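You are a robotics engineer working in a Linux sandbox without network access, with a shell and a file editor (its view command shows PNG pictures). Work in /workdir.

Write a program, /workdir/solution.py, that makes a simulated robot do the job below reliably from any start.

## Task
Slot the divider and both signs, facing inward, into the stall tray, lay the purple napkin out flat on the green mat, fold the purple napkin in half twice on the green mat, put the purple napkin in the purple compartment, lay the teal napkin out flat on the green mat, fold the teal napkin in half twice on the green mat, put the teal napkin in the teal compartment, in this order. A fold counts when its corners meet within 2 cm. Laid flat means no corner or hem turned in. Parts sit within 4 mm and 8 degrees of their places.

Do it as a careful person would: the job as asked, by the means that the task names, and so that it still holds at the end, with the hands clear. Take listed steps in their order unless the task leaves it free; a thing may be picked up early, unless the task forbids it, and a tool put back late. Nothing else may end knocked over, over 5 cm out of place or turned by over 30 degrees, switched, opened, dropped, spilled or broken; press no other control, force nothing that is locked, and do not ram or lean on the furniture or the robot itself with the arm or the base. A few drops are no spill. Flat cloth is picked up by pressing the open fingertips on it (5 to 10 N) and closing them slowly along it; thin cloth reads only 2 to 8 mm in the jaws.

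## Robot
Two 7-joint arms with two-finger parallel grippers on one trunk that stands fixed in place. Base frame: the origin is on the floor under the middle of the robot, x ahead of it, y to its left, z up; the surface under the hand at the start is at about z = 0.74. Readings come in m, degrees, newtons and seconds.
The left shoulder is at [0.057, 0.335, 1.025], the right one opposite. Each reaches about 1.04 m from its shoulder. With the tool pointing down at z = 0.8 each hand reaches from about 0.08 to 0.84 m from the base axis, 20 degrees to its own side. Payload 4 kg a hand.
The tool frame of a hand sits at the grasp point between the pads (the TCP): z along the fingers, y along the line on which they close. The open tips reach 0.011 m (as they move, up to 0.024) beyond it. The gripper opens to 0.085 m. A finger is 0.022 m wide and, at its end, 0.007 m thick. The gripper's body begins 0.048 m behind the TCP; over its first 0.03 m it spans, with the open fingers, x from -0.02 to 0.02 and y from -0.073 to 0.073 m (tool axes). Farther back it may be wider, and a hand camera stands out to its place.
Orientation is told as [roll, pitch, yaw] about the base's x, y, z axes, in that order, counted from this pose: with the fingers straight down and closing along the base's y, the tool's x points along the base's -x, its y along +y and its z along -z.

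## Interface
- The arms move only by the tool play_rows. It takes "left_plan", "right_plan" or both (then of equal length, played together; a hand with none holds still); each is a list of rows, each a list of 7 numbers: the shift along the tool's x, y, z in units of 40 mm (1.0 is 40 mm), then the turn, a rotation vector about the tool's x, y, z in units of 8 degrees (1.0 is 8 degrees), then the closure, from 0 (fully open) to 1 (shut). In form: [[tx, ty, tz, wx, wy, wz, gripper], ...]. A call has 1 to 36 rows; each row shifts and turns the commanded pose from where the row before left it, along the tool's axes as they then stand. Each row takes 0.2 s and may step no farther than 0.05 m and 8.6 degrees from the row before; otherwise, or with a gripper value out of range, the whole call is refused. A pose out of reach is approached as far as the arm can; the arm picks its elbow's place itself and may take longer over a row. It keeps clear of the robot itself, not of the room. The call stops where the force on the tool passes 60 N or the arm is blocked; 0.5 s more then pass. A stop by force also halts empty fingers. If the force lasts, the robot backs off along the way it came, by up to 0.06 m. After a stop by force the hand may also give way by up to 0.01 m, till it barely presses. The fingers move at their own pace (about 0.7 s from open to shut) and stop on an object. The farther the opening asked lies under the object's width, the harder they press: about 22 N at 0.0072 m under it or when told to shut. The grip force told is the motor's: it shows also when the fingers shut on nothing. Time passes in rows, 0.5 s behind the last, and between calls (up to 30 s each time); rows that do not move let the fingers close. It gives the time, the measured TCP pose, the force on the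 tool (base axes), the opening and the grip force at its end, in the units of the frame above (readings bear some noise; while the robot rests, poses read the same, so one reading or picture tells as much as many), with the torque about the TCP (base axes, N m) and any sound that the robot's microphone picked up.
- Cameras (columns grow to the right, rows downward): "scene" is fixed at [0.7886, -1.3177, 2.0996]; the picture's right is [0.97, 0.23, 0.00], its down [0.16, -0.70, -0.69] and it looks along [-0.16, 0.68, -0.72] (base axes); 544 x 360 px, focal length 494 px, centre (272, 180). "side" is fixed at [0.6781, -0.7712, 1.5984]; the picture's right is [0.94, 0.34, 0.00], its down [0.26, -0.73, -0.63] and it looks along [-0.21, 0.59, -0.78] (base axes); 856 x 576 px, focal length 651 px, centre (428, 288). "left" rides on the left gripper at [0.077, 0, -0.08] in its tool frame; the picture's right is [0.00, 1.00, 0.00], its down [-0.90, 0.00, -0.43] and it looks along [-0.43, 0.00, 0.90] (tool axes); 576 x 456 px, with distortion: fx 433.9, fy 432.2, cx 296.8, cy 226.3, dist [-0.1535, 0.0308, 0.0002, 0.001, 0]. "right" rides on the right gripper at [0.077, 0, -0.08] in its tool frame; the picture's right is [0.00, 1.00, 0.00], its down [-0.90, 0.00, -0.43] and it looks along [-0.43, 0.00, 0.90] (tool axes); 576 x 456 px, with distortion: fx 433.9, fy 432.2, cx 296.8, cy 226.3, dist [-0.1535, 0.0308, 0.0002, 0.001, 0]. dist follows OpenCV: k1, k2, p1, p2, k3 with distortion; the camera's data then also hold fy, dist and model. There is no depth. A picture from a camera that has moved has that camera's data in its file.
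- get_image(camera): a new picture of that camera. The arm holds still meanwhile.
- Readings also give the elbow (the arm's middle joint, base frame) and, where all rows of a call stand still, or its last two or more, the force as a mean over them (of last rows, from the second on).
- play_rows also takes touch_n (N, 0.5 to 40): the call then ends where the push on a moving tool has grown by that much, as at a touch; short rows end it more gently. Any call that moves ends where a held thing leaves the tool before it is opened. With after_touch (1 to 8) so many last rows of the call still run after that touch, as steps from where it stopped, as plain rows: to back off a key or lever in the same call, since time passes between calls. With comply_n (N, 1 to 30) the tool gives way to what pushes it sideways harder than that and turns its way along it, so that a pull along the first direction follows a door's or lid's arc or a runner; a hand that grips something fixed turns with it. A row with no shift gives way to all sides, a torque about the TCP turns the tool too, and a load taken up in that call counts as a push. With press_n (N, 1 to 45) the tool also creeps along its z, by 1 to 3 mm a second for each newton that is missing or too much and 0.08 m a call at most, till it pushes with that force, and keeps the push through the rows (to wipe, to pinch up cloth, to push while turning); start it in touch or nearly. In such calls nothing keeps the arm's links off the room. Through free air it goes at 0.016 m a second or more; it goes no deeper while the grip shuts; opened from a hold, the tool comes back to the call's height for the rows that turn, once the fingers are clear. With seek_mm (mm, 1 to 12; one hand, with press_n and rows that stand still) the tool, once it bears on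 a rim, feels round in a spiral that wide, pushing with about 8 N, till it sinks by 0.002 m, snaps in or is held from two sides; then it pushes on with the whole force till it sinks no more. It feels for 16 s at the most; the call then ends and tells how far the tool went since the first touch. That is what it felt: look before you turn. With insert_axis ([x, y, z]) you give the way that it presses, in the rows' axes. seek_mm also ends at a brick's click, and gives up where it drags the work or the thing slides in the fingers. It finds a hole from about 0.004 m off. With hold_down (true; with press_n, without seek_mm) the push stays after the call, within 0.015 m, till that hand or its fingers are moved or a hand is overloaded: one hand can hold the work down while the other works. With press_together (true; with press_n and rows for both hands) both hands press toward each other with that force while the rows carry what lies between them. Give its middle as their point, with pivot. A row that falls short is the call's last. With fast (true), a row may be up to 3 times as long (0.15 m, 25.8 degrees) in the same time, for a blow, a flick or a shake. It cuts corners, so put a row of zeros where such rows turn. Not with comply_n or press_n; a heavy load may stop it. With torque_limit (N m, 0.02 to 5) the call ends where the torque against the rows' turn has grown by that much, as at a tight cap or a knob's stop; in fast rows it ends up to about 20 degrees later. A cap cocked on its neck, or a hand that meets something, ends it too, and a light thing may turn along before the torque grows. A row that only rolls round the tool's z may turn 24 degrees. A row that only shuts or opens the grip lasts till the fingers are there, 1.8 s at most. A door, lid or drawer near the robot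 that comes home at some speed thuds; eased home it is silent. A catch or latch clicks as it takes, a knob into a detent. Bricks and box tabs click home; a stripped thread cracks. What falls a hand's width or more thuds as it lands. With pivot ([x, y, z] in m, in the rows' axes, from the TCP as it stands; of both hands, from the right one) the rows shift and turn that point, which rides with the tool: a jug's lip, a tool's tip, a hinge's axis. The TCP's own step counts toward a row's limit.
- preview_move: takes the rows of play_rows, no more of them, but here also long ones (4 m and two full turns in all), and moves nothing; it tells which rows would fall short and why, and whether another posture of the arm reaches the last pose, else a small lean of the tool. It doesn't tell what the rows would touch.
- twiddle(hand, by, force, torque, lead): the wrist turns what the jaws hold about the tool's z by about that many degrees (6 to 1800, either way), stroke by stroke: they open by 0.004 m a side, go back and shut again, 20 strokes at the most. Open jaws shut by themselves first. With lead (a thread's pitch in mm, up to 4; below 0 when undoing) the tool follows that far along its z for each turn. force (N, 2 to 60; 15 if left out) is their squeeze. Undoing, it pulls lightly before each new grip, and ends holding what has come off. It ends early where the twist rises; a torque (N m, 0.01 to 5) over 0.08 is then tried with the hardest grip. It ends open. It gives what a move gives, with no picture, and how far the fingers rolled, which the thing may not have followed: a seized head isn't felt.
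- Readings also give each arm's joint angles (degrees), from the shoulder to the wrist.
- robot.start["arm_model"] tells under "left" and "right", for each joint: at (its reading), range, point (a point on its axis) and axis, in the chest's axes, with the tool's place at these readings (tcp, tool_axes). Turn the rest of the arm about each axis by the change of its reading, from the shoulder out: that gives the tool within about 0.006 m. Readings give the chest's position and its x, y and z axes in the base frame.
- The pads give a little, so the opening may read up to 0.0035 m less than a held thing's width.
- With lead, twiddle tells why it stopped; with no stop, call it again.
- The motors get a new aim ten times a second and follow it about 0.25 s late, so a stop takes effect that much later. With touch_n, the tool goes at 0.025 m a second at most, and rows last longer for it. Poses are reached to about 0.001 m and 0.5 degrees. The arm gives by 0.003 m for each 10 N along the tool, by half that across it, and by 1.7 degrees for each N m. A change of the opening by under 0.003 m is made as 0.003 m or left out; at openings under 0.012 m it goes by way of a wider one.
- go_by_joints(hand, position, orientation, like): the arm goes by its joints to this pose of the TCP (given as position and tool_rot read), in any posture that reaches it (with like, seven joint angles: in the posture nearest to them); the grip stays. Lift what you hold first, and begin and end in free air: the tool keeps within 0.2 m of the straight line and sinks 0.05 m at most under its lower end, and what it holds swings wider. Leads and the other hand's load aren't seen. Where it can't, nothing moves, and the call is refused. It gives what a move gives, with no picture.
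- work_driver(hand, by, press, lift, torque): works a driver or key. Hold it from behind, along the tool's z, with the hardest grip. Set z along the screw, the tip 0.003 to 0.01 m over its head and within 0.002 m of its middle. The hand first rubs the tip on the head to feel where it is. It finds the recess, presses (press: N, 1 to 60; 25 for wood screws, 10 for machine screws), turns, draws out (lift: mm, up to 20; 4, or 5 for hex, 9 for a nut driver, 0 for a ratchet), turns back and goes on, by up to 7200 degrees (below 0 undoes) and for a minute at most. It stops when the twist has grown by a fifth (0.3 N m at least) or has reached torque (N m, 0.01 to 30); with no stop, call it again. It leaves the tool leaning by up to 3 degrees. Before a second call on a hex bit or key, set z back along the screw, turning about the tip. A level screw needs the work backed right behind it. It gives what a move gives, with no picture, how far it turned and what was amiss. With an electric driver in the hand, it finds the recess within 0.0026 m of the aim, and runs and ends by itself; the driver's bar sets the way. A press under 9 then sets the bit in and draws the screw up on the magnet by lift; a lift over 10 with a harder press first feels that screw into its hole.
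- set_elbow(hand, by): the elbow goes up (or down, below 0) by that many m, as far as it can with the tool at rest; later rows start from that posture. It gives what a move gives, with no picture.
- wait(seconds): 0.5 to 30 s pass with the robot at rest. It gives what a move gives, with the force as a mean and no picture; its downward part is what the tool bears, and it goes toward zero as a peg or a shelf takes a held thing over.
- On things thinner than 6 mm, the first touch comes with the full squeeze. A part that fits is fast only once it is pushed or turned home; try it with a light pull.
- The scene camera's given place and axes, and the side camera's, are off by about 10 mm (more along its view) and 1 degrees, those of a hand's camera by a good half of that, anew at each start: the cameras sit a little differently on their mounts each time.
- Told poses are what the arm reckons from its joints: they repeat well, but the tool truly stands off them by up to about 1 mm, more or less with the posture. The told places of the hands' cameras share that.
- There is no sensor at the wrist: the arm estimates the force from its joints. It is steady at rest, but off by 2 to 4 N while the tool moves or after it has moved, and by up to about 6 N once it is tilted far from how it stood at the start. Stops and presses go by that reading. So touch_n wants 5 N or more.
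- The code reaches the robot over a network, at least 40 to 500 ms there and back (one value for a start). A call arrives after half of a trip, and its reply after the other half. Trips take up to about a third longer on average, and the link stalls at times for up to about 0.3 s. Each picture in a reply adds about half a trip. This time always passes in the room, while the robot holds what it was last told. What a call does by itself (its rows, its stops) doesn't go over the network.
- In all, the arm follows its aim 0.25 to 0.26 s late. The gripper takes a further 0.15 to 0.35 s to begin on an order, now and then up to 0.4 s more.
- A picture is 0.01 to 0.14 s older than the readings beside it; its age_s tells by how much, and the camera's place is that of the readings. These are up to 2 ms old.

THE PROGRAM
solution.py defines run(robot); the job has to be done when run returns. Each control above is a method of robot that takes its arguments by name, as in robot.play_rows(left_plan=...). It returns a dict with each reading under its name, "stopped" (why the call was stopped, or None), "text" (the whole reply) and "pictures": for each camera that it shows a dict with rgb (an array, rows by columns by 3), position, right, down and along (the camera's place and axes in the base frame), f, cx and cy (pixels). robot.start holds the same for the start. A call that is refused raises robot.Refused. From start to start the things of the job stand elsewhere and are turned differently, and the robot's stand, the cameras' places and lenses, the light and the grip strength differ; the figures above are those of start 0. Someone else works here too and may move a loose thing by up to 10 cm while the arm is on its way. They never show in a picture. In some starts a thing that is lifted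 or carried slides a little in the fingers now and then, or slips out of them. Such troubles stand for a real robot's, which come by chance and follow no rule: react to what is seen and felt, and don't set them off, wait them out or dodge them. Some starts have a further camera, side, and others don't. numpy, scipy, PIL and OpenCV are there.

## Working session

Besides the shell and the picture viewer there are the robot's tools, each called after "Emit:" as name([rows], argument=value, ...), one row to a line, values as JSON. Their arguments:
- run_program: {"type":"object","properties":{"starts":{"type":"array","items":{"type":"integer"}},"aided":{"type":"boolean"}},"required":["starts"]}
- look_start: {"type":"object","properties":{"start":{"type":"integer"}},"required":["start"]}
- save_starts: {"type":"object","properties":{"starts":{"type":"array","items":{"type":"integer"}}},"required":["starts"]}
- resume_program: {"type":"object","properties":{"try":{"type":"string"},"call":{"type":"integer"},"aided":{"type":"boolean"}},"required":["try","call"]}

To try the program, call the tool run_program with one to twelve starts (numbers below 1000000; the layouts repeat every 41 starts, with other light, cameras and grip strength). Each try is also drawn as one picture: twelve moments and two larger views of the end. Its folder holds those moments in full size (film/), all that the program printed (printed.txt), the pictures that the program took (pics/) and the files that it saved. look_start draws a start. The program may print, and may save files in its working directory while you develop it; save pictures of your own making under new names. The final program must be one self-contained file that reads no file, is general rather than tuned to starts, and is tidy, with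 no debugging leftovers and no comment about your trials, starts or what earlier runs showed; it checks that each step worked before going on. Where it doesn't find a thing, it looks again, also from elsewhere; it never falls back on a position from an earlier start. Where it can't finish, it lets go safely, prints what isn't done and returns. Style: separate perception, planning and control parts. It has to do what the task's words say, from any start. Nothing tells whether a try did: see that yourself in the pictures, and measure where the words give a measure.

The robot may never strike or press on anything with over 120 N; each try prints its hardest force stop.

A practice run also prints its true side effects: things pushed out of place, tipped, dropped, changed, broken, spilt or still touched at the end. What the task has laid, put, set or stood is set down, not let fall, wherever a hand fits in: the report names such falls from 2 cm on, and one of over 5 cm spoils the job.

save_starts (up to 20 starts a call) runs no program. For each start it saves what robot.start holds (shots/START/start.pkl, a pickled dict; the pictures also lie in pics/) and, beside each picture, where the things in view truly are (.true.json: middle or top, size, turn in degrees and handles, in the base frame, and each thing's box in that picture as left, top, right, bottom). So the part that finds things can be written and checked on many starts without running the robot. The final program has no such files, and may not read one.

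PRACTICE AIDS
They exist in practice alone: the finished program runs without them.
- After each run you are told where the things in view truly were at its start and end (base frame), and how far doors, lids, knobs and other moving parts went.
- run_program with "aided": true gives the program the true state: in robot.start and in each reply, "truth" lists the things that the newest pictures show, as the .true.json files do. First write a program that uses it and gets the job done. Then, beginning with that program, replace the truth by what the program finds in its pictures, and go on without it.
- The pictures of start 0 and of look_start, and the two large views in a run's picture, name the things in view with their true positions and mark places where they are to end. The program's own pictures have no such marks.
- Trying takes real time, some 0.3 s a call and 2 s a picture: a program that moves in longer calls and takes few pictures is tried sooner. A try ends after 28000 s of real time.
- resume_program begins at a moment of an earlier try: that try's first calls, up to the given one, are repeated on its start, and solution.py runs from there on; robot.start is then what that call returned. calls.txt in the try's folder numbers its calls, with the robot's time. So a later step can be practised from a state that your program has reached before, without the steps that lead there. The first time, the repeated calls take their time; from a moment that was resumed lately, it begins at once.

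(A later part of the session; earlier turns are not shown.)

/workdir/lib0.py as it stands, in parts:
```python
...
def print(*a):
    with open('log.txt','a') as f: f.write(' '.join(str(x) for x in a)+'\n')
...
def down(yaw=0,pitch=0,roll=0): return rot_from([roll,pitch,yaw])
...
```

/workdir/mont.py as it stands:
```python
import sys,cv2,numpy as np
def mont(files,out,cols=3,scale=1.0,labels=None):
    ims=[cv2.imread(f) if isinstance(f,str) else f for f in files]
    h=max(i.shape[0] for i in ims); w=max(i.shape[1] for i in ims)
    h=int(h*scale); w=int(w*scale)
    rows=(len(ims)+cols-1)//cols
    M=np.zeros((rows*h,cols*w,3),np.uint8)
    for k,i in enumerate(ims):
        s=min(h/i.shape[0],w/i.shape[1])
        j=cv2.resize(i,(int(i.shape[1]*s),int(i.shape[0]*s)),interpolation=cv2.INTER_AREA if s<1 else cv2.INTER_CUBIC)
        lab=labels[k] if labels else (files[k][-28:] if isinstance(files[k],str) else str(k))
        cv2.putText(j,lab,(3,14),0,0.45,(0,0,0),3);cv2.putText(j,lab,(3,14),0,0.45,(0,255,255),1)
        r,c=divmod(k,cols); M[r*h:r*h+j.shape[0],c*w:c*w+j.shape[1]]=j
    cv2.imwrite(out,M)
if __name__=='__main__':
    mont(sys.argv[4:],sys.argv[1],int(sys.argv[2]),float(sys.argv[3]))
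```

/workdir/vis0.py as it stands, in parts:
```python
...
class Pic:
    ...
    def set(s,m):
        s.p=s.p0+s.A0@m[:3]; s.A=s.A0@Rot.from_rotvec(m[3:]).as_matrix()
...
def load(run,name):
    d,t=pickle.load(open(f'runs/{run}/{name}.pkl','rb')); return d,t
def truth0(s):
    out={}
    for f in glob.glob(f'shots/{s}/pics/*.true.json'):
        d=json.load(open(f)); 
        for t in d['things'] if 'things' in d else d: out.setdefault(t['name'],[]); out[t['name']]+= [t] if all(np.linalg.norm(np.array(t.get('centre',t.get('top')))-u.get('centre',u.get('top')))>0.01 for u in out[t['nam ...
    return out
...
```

```bash
cd /workdir && ls -d runs/022* | head -3; for s in 0 1 18; do echo == $s; grep -v '^home' runs/022_start$s/log.txt | cut -c1-220; done
```

```text
runs/022_start0
runs/022_start1
runs/022_start10
== 0
# plywood divider right 0
seen [0 0 0] -87.0 0 [0.745, 0.789]
above [0 0 0] -87.0 0 [0.745, 0.789]
settle (array([ 0.3,  0.1, -0.3]), array([-0.1, -0.2, -0.1])) (array([ 0.2,  0.3, -0.6]), array([-0.2,  0.3, -0.1]))
grip 0.0041 18.5 [0.3, -1.3, -0.7]
lifted [0.5, -0.7, -1.7] [0 0 0] -87.0 1 [0.818, 0.864]
carried [ 0 -1  0] -90.0 0 [0.821, 0.865]
tray [0 0 0] -90.0 0 [0.74, 0.774]
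offset [0. 0. 0.]
in [-0.3 -0.5 -0.9] [0.4, -0.7, 0.2]
side [ 0.1 -0.5  0.1] [-0.4, -0.7, -0.1]
in2 [ 0.1 -0.2  0.3] [0.9, -2.1, -0.2]
level [ 0.4  0.1 -0.3] [1.4, -0.4, 0.3]
seat [-0.3  0.5  2.7] [0.5, -1.2, 5.1]
DONE [0 1 0] -90.0 0 [0.745, 0.789]
tray [0 0 0] -90.0 0 [0.74, 0.774]
# stall sign right 0
seen [0 0 0] -87.0 0 [0.746, 0.806]
above [0 0 0] -87.0 0 [0.746, 0.806]
settle (array([-0.2,  0.3,  0. ]), array([0.1, 0. , 0.2])) (array([-0.2,  0.2, -0.1]), array([0.1, 0. , 0.2]))
grip 0.0024 16.1 [1.5, -1.6, 0.1]
lifted [-0.8, -1.2, -0.4] [-1  0  0] -87.0 0 [0.821, 0.881]
carried [-1  0  0] -90.0 1 [0.822, 0.883]
tray [0 0 0] -90.0 0 [0.74, 0.774]
offset [1. 0. 0.]
in 0.0 [-0.8, -1.5, 6.0]
DONE [0 0 0] -90.0 0 [0.76, 0.82]
tray [0 0 0] -90.0 0 [0.74, 0.774]
# stall sign right 0
seen [-2 -1  0] -87.0 0 [0.746, 0.806]
above [0 0 0] -87.0 0 [0.746, 0.806]
settle (array([-0.3,  0.3,  0. ]), array([-0.4, -0. ,  0. ])) (array([-0.1, -0.2,  0. ]), array([ 0.1,  0.1, -0.1]))
grip 0.0024 15.8 [0.6, -0.8, 0.5]
lifted [-0.5, -0.8, -0.8] [-1  0  0] -87.0 0 [0.82, 0.881]
carried [0 1 0] -89.0 1 [0.822, 0.883]
tray [0 0 0] -90.0 0 [0.74, 0.774]
offset [0. 1. 0.]
in -0.5 [-0.4, -2.2, 7.1]
DONE [0 1 0] -90.0 0 [0.76, 0.82]
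tray [0 1 0] -90.0 0 [0.74, 0.774]
== 1
# plywood divider right 0
seen [0 0 0] -115.0 0 [0.745, 0.789]
above [0 0 0] -115.0 0 [0.745, 0.789]
settle (array([0.7, 0.1, 0. ]), array([-0.1, -0.2,  0. ])) (array([ 0.2, -0.1,  0.8]), array([-0.1, -0.3,  0. ]))
grip 0.0039 28.7 [-0.8, 0.3, 0.1]
lifted [-0.8, -0.7, 0.2] [1 0 0] -115.0 0 [0.82, 0.865]
carried [0 0 0] -90.0 0 [0.82, 0.865]
tray [0 0 0] -90.0 0 [0.74, 0.774]
offset [0.  1.5 0. ]
in [-0.3  0.2 -0.5] [-0.5, -1.3, 1.6]
side [-0.1 -2.2  0. ] [-1.2, -4.5, 1.9]
in2 [ 0.6 -0.   1.1] [-2.3, -4.5, 3.9]
level [ 0.3  1.  -1.1] [-1.1, -2.3, 0.9]
seat [0.  1.4 2.9] [-0.7, -0.1, 7.9]
DONE [1 4 0] -90.0 0 [0.745, 0.789]
tray [1 3 0] -90.0 0 [0.74, 0.774]
# stall sign right 0
seen [-1  0  0] -115.0 0 [0.746, 0.806]
above [0 0 0] -115.0 0 [0.746, 0.806]
settle (array([0.3, 0.2, 0.2]), array([-0.1, -0. , -0.1])) (array([ 0. ,  0. , -0.3]), array([-0. , -0.1,  0.4]))
grip 0.0025 27.0 [-0.7, -0.8, 0.0]
lifted [-0.2, -0.5, -1.2] [1 1 0] -115.0 0 [0.822, 0.882]
carried [-1  0  0] -90.0 0 [0.821, 0.881]
tray [0 0 0] -90.0 0 [0.74, 0.774]
offset [2. 0. 0.]
[127] r [0.633, -0.4156, 0.8377] [0.1, 0.2, -89.8] F [-1.5, 0.4, 2.4] w 0.0025 err 0.017 stopped in row 6 (right hand): the force on the tool changed by as muc
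in 14.0 [-1.5, 0.4, 2.4]
[135] r [0.6281, -0.4152, 0.8234] [1.1, 0.1, -89.9] F [-0.2, -1.1, 2.4] w 0.0025 err 0.0151 stopped in row 2 (right hand): it sank and bears again, or is held fro
     TXT the right tool went since the first touch: [-0.0048, 0.0002,
seek [-1.3 -0.2 -0.3] 8.0 clock: 135.2 left_position: [0.4003, 0.3142, 1.0504] left_tool_rot: [0.1, -0.1, 90.0] left_wrist_force: [0.6, 0.1, -0.5] left_mean force: [0.57, 0.67, -0.37] left_moment: [0.1, -0.01, -0.01] lef
DONE [-1  0  0] -90.0 0 [0.76, 0.82]
tray [-1  1  0] -90.0 0 [0.74, 0.774]
# stall sign right 0
seen [-1  0  0] -115.0 0 [0.746, 0.806]
above [0 0 0] -115.0 0 [0.746, 0.806]
settle (array([-0.2, -0.5, -0.4]), array([-0.2, -0.1, -0.2])) (array([0.1, 0.5, 0.3]), array([-0.1,  0.3,  0.4]))
grip 0.0025 26.5 [-2.3, 0.4, 1.8]
lifted [-0.1, 0.5, 0.1] [0 0 0] -115.0 0 [0.821, 0.881]
carried [0 0 0] -90.0 0 [0.822, 0.882]
tray [0 0 0] -90.0 0 [0.74, 0.774]
offset [0. 2. 0.]
[167] r [0.6294, -0.3149, 0.8379] [0.0, -0.2, -90.0] F [-1.1, 0.8, 2.7] w 0.0025 err 0.0169 stopped in row 5 (right hand): the force on the tool changed by as muc
in 13.9 [-1.1, 0.8, 2.7]
[174] r [0.6308, -0.3194, 0.8238] [-0.9, -0.4, -90.5] F [-0.3, -0.8, 1.4] w 0.0025 err 0.0149 stopped in row 2 (right hand): it sank and bears again, or is held fro
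     TXT the right tool went since the first touch: [0.0012, -0.0042,
seek [ 1.5 -2.1 -0.2] 7.6 clock: 174.2 left_position: [0.4002, 0.3143, 1.0502] left_tool_rot: [0.1, -0.1, 90.0] left_wrist_force: [0.5, -0.7, -0.8] left_mean force: [0.97, -0.98, -1.12] left_moment: [0.03, 0.09, -0.07] l
DONE [ 1 -2  0] -90.0 0 [0.76, 0.82]
tray [0 0 0] -90.0 0 [0.74, 0.774]
== 18
# plywood divider left 0
seen [0 0 0] -90.0 0 [0.745, 0.789]
above [0 0 0] -90.0 0 [0.745, 0.789]
settle (array([0.6, 0.1, 0.9]), array([-0.1,  0. , -0.1])) (array([-0.9, -0.4, -0.7]), array([-0.1,  0. , -0.1]))
grip 0.004 31.9 [1.8, -0.7, -1.1]
lifted [0.2, -1.2, -1.1] [-1  0  0] -90.0 0 [0.82, 0.864]
[46] l [0.5437, -0.0437, 0.8682] [0.1, 0.1, 90.2] F [0.9, 0.6, 0.1] w 0.004 err 0.102 
     TXT left hand out of reach, approached as far as the arm can: ro
carried [0 0 0] -90.0 0 [0.821, 0.865]
tray [0 0 0] -90.0 0 [0.74, 0.774]
offset [-2.5  1.5  0. ]
[47] l [0.5427, -0.0437, 0.8678] [0.1, 0.1, 90.2] F [1.3, 1.0, 0.2] w 0.004 err 0.1089 
     TXT left hand out of reach, approached as far as the arm can: ro
[48] l [0.5428, -0.0437, 0.8678] [0.1, 0.1, 90.3] F [1.4, 1.0, 0.3] w 0.004 err 0.1089 
     TXT left hand out of reach, approached as far as the arm can: ro
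[51] l [0.5357, -0.0519, 0.8627] [0.1, 0.1, 90.3] F [1.1, 1.5, -0.9] w 0.004 err 0.1017 
     TXT left hand out of reach, approached as far as the arm can: ro
in [62.9 67.9 42.2] [1.1, 1.5, -0.9]
[52] l [0.5356, -0.0519, 0.8626] [0.1, 0.1, 90.3] F [1.2, 1.6, -0.8] w 0.004 err 0.099 
     TXT left hand out of reach, approached as far as the arm can: ro
side [62.8 63.9 42.1] [1.2, 1.6, -0.8]
[53] l [0.5357, -0.0519, 0.8627] [0.1, 0.1, 90.3] F [1.1, 1.5, -0.7] w 0.004 err 0.1023 
     TXT left hand out of reach, approached as far as the arm can: ro
in2 [62.9 63.9 49.2] [1.1, 1.5, -0.7]
[54] l [0.5357, -0.0519, 0.8627] [0.1, 0.1, 90.3] F [1.0, 1.6, -0.8] w 0.004 err 0.1046 
     TXT left hand out of reach, approached as far as the arm can: ro
level [62.9 66.  51.2] [1.0, 1.6, -0.8]
[55] l [0.5357, -0.0519, 0.8627] [0.1, 0.1, 90.3] F [1.1, 1.5, -0.8] w 0.004 err 0.1169 
     TXT left hand out of reach, approached as far as the arm can: ro
seat [62.9 66.  73.2] [1.1, 1.5, -0.8]
[58] l [0.5358, -0.0522, 0.8626] [0.1, 0.4, 90.2] F [0.7, 1.6, -1.0] w 0.02 err 0.08 
     TXT left hand out of reach, approached as far as the arm can: ro
[59] l [0.5357, -0.0522, 0.8626] [0.1, 0.4, 90.2] F [0.8, 1.5, -1.0] w 0.0848 err 0.0566 
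     TXT left hand out of reach, approached as far as the arm can: ro
DONE [61 64 22] -90.0 15 [0.744, 0.834]
tray [0 0 0] -90.0 0 [0.74, 0.774]
[60] l [0.5358, -0.0521, 0.8626] [0.1, 0.4, 90.2] F [0.7, 1.6, -0.8] w 0.0848 err 0.6506 
     TXT left hand out of reach, approached as far as the arm can: ro
# stall sign right 16
[61] r [0.45, -0.1349, 1.0499] [0.2, 0.0, -90.1] F [0.4, 0.7, 0.5] w 0.0852 err 0.3007 
     TXT right hand out of reach, approached as far as the arm can: r
seen [0 0 0] -90.0 0 [0.746, 0.806]
[62] r [0.45, -0.1349, 1.0499] [0.2, 0.0, -90.1] F [0.4, 0.7, 0.5] w 0.024 err 0.3732 
     TXT right hand out of reach, approached as far as the arm can: r
above [0 0 0] -90.0 0 [0.746, 0.806]
[64] r [0.45, -0.1349, 1.0499] [0.2, 0.0, -90.1] F [0.4, 0.7, 0.5] w 0.024 err 0.4011 
     TXT right hand out of reach, approached as far as the arm can: r
[65] r [0.45, -0.1349, 1.0499] [0.2, 0.0, -90.1] F [0.4, 0.8, 0.5] w 0.024 err 0.4011 
     TXT right hand out of reach, approached as far as the arm can: r
settle (array([-218. , -235.3,  240.8]), array([-16. ,  -0.2,  -0.1])) (array([-218. , -235.3,  240.8]), array([-16. ,  -0.2,  -0.1]))
grip 0.0 27.9 [0.4, 0.8, 0.6]
[69] r [0.45, -0.1349, 1.0499] [0.2, 0.0, -90.1] F [0.3, 0.8, 0.6] w 0.0 err 0.2503 
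     TXT right hand out of reach, approached as far as the arm can: r
play({h:s.line(h,q,Q,g,step)},**kw)
                                                       ~~~~~~^^^^^^^^^^^^^^^^^^^^^^^^^^^^^^^
  File "solution.py", line 52, in play
    s.last=s.r.play_rows(**{h+'_plan':s.rows(h,p[i:i+36]) for h,p in paths.items()},**kw)
           ~~~~~~~~~~~~~^^^^^^^^^^^^^^^^^^^^^^^^^^^^^^^^^^^^^^^^^^^^^^^^^^^^^^^^^^^^^^^^^
           ~~~~~~~~~~~~^^
Refused: row 1 steps farther than a row can; nothing moved
```

```bash
cd /workdir
grep -v '^home' runs/022_start15/log.txt | head -22 | cut -c1-160; echo; grep -h -E '^(lifted|carried)' runs/022_*/log.txt | sed 's/\[[^]]*,[^]]*,[^]]*\] //' | awk '{print}' | grep -vE '\[ ?-?[01] +-?[01] +-?[01]\] -?[0-9.]+ [01] ' ; echo; for s in 2 4 5 8 10 13 15 22 30; do echo $s $(grep -E '^(offset|in [0-9-]|seek|seat)' runs/022_start$s/log.txt | sed 's/clock.*//; s/\[[^]]*,[^]]*\]//' | tr -s ' ' | tr '\n' ' '); done; python mont.py 2>/dev/null; python -c "
from mont import mont
r='runs/022_start15/'
mont([r+n+'.png' for n in ['j0a','j0b','j0c','j0d','j0e','j0h','j0i','j0j']],'v/m.png',4,0.7,['j0a','j0b','j0c','j0d','j0e','j0h','j0i','j0j'])"
```

```text
# plywood divider right 0
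seen [0 0 0] -104.0 0 [0.745, 0.789]
above [0 0 0] -104.0 0 [0.745, 0.789]
settle (array([ 0.1,  0.5, -0.3]), array([ 0.2,  0. , -0.1])) (array([0.1, 0.3, 0.8]), array([ 0.2,  0. , -0.1]))
grip 0.004 32.9 [0.0, 0.6, -0.3]
lifted [-1.5, 0.7, 1.6] [0 0 1] -104.0 0 [0.82, 0.865]
carried [ 50  71 -71] -98.0 88 [0.745, 0.796]
tray [0 0 0] -90.0 0 [0.74, 0.774]
offset [-2.5  0.   0. ]
in [-0.1  0.3 -0.2] [-0.8, 1.6, 1.4]
side [ 0.4  0.4 -0.4] [-1.8, 0.8, 1.8]
in2 [-0.1 -0.4  0. ] [-2.4, 1.6, 2.2]
level [0.4 0.4 0.3] [-1.7, 1.2, 2.0]
seat [-0.3 -0.3 -0.5] [-1.0, 2.5, 0.7]
DONE [51 71  4] -98.0 88 [0.745, 0.796]
tray [0 0 0] -90.0 0 [0.74, 0.774]
# stall sign right 0
seen [-1  1  0] -104.0 0 [0.746, 0.806]
above [0 0 0] -104.0 0 [0.746, 0.806]
settle (array([ 0.1,  0.4, -0.4]), array([-0.1,  0. ,  0. ])) (array([ 0.3, -0.1,  0.1]), array([0., 0., 0.]))
grip 0.0024 31.1 [-1.0, 0.9, 1.0]
lifted [-1.0, 1.5, -1.7] [ 0 -1  0] -104.0 0 [0.821, 0.881]

carried [ 0  0 -5] -90.0 0 [0.816, 0.877]
carried [ 50  71 -71] -98.0 88 [0.745, 0.796]
carried [-2 -1 -1] -90.0 0 [0.818, 0.863]

2 offset [ 0. -1.5 0. ] seat [-0.6 -0.2 3.1] offset [-1.5 -1.5 0. ] in 14.1 seek [ 0.3 -0.5 -0.1] 4.0 offset [ 0. -3. 0.] in 0.2
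4 offset [0. 3. 0.] seat [0.3 1. 2.7] offset [3. 0. 0.] in -0.3 offset [0. 0. 0.] in 0.1
5 offset [1.5 0. 0. ] seat [0.3 0.6 2.7] offset [1. 0. 0.] in -0.0 offset [0. 1. 0.] in -0.2
8 offset [1.5 1.5 0. ] seat [0.4 3.1 1. ] offset [2. 0. 0.] in 13.1 seek [-0.6 -0.5 -1.9] 8.3 offset [0. 2. 0.] in 13.8 seek [ 0.2 -2.9 -2.9] 13.8
10 offset [ 1.5 -1.5 0. ] seat [ 1.4 -0.1 2.9] offset [-1.5 -1.5 0. ] in 0.1 offset [ 0. -3. 0.] in 0.1
13 offset [1.5 3. 0. ] seat [0.1 1.5 2.6] offset [3. 0. 0.] in -0.3 offset [0. 0. 0.] in 4.5 seek [-2.4 1.6 4.4] 17.1
15 offset [-2.5 0. 0. ] seat [-0.3 -0.3 -0.5] offset [1. 0. 0.] in -0.4 offset [0. 1. 0.] in -0.1
22 offset [-2.5 -1.5 0. ] seat [-0.5 0.3 3.2] offset [-1.5 -1.5 0. ] in 0.2 offset [ 0. -3. 0.] in 0.2
30 offset [-2.5 3. 0. ] seat [-0.3 1.6 2.6] offset [3. 0. 0.] in 14.0 seek [-0.4 0.1 -0.1] 8.6 offset [0. 0. 0.] in 0.2
```

View /workdir/v/m.png

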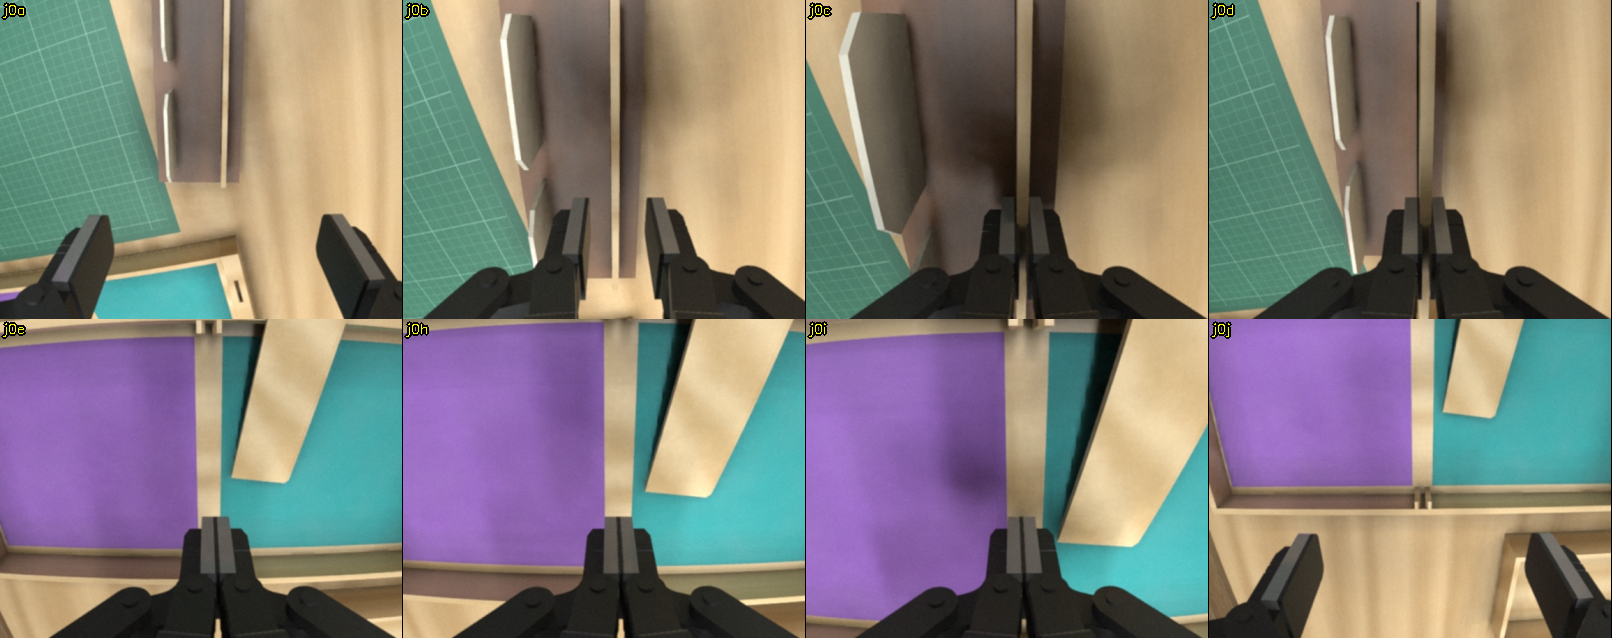

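```bash
cd /workdir && sed -n 22,34p runs/022_start15/calls.txt | cut -c1-200; grep -l 'carried \[ 0  0 -5\]\|carried \[-2 -1 -1\]' runs/022*/log.txt; python - <<'E'
import sys; sys.path.insert(0,'/workdir')
from vis0 import *
import os
for r in sorted(glob.glob('runs/01[0-9]_*')+glob.glob('runs/02*')):
    s=int(r.split('start')[1]); T=truth0(s); msg=set()
    fs=sorted(glob.glob(r+'/*.pkl'),key=os.path.getmtime)
    for f in fs:
        n=os.path.basename(f)[:-4]
        if n not in('cr0','cr2','cl0','cl2','cs0','t00','p01','p_33','t_33','p1e','ks','j0a','j2j','kl3'): continue
        d,t=pickle.load(open(f,'rb'))
        for u in t or []:
            if u['name'] in('stall tray','plywood divider') and not r.startswith('runs/022') or u['name']=='teal napkin' and n[0]!='t' or u['name']=='teal napkin' and n=='t00' or u['name']=='purple napkin' and n in('p01','cl0','cl2','cs0','ks','kl3'):
                e=np.array(u['centre'])-T[u['name']][0]['centre']
                if np.linalg.norm(e)>0.004: msg.add((n,u['name'],tuple(np.round(e*1000).astype(int).tolist())))
    if msg: print(r,sorted(msg)[:3])
E
```

```text
22 55.7 s play_rows
23 56.7 s play_rows
24 56.8 s get_image
25 58.4 s play_rows
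26 59.2 s play_rows
27 60.6 s play_rows
28 61.7 s play_rows
29 61.8 s get_image
30 63.1 s play_rows
31 64.4 s play_rows
32 64.5 s get_image
33 67.1 s play_rows
34 67.2 s get_image
runs/022_start13/log.txt
runs/022_start2/log.txt
```

```bash
cd /workdir && python -c "
from mont import mont
L=[('13','j1f'),('13','j1g'),('13','j2b'),('13','j2d'),('13','j2e'),('13','j2h'),('13','j2i'),('13','j2j'),('0','j2d'),('0','j2h'),('0','j0h'),('0','j0j')]
mont(['runs/022_start%s/%s.png'%l for l in L],'v/m.png',4,0.75,[a+b for a,b in L])"
```

```text
(no output)
```

View /workdir/v/m.png

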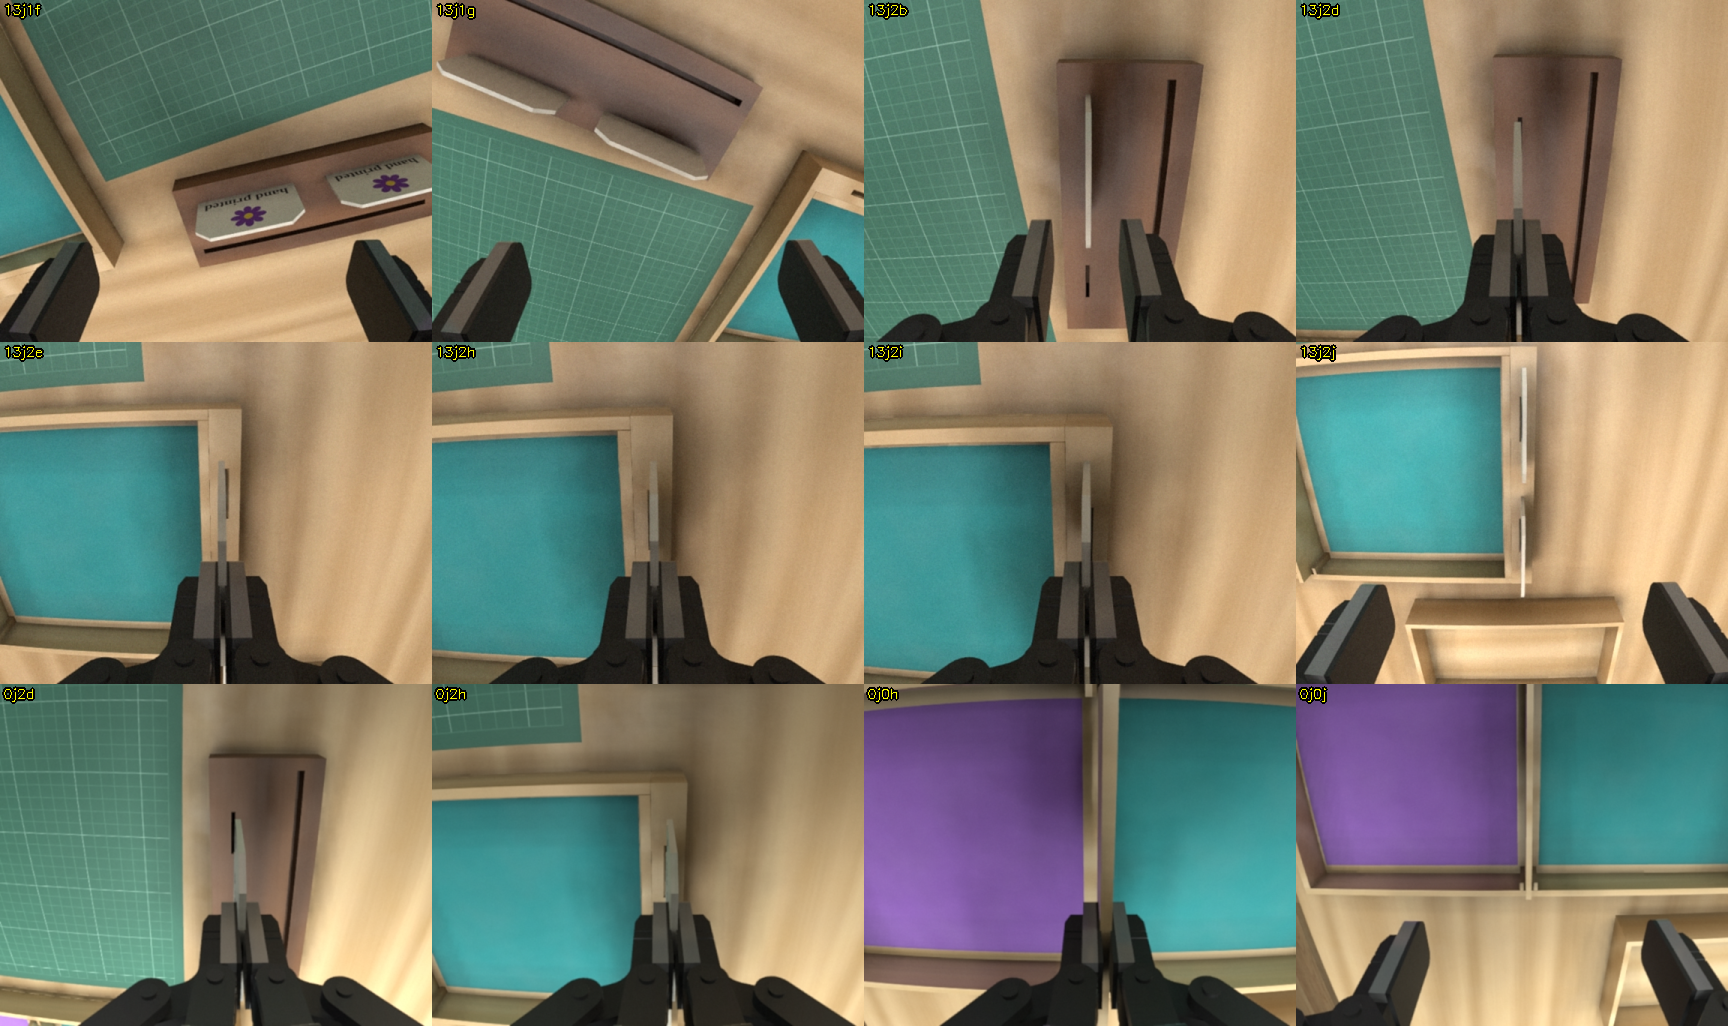

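```bash
cd /workdir
python - <<'E'
import sys; sys.path.insert(0,'/workdir')
from vis0 import *
np.set_printoptions(suppress=True,linewidth=200,precision=4)
R0=np.diag([-1.,1,-1])
for s in [0,1,2,34,35]:
    st=pickle.load(open(f'shots/{s}/start.pkl','rb'))
    for h in('left','right'):
        R=Rot.from_euler('xyz',st[h+'_tool_rot'],degrees=True).as_matrix()@R0; d=st['pictures'][h]
        print(s,h,R.T@(d['position']-np.array(st[h+'_position'])),R.T@d['right'],R.T@d['along'],d['f'],d['cx'],d['cy'],d['dist'][:2])
print(st.keys())
E
grep -A3 -m1 carried runs/022_start2/log.txt; grep carried runs/022_start2/log.txt
```

```text
0 left [ 0.0771  0.     -0.0801] [ 0.0002  1.     -0.0019] [-0.4308  0.0017  0.9025] 433.9 296.8 226.3 [-0.1535  0.0308]
0 right [ 0.0779 -0.0007 -0.0799] [ 0.0007  1.     -0.0013] [-0.4302  0.0015  0.9028] 433.9 296.8 226.3 [-0.1535  0.0308]
1 left [ 0.0768 -0.0003 -0.0805] [-0.0009  1.     -0.0018] [-0.431   0.0012  0.9024] 433.9 296.8 226.3 [-0.1535  0.0308]
1 right [ 0.0758  0.0008 -0.0799] [-0.0016  1.     -0.0015] [-0.4303  0.0007  0.9027] 433.9 296.8 226.3 [-0.1535  0.0308]
2 left [ 0.0762 -0.     -0.0792] [-0.0004  1.      0.0003] [-0.4296 -0.0005  0.9031] 433.9 296.8 226.3 [-0.1535  0.0308]
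2 right [ 0.0776  0.0004 -0.0801] [-0.0009  1.     -0.0001] [-0.4299 -0.0003  0.9029] 433.9 296.8 226.3 [-0.1535  0.0308]
34 left [ 0.0768 -0.0001 -0.0804] [ 0.0003  1.     -0.0011] [-0.4312  0.0011  0.9023] 433.9 296.8 226.3 [-0.1535  0.0308]
34 right [ 0.0771  0.0008 -0.0799] [ 0.0013  1.     -0.0009] [-0.4325  0.0013  0.9018] 433.9 296.8 226.3 [-0.1535  0.0308]
35 left [ 0.077   0.0003 -0.0803] [-0.0006  1.      0.0005] [-0.4293 -0.0008  0.9032] 433.9 296.8 226.3 [-0.1535  0.0308]
35 right [ 0.078   0.0001 -0.0804] [-0.0002  1.      0.0014] [-0.4282 -0.0014  0.9036] 433.9 296.8 226.3 [-0.1535  0.0308]
dict_keys(['stopped', 'text', 'clock', 'left_position', 'left_tool_rot', 'left_wrist_force', 'left_moment', 'left_grip_width', 'left_finger_force', 'left_joint angles', 'left_elbow', 'right_position', 'right_tool_rot', 'right_wrist_force', 'right_moment', 'right_grip_width', 'right_finger_force', 'right_joint angles', 'right_elbow', 'chest position', 'chest axes', 'pictures', 'arm_model'])
carried [-2 -1 -1] -90.0 0 [0.818, 0.863]
tray [0 0 0] -90.0 0 [0.74, 0.774]
offset [ 0.  -1.5  0. ]
in [0.4 0.2 0.1] [0.8, 0.9, 3.3]
carried [-2 -1 -1] -90.0 0 [0.818, 0.863]
carried [-1  0  0] -90.0 0 [0.821, 0.881]
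carried [-1  1  0] -90.0 0 [0.82, 0.881]
```

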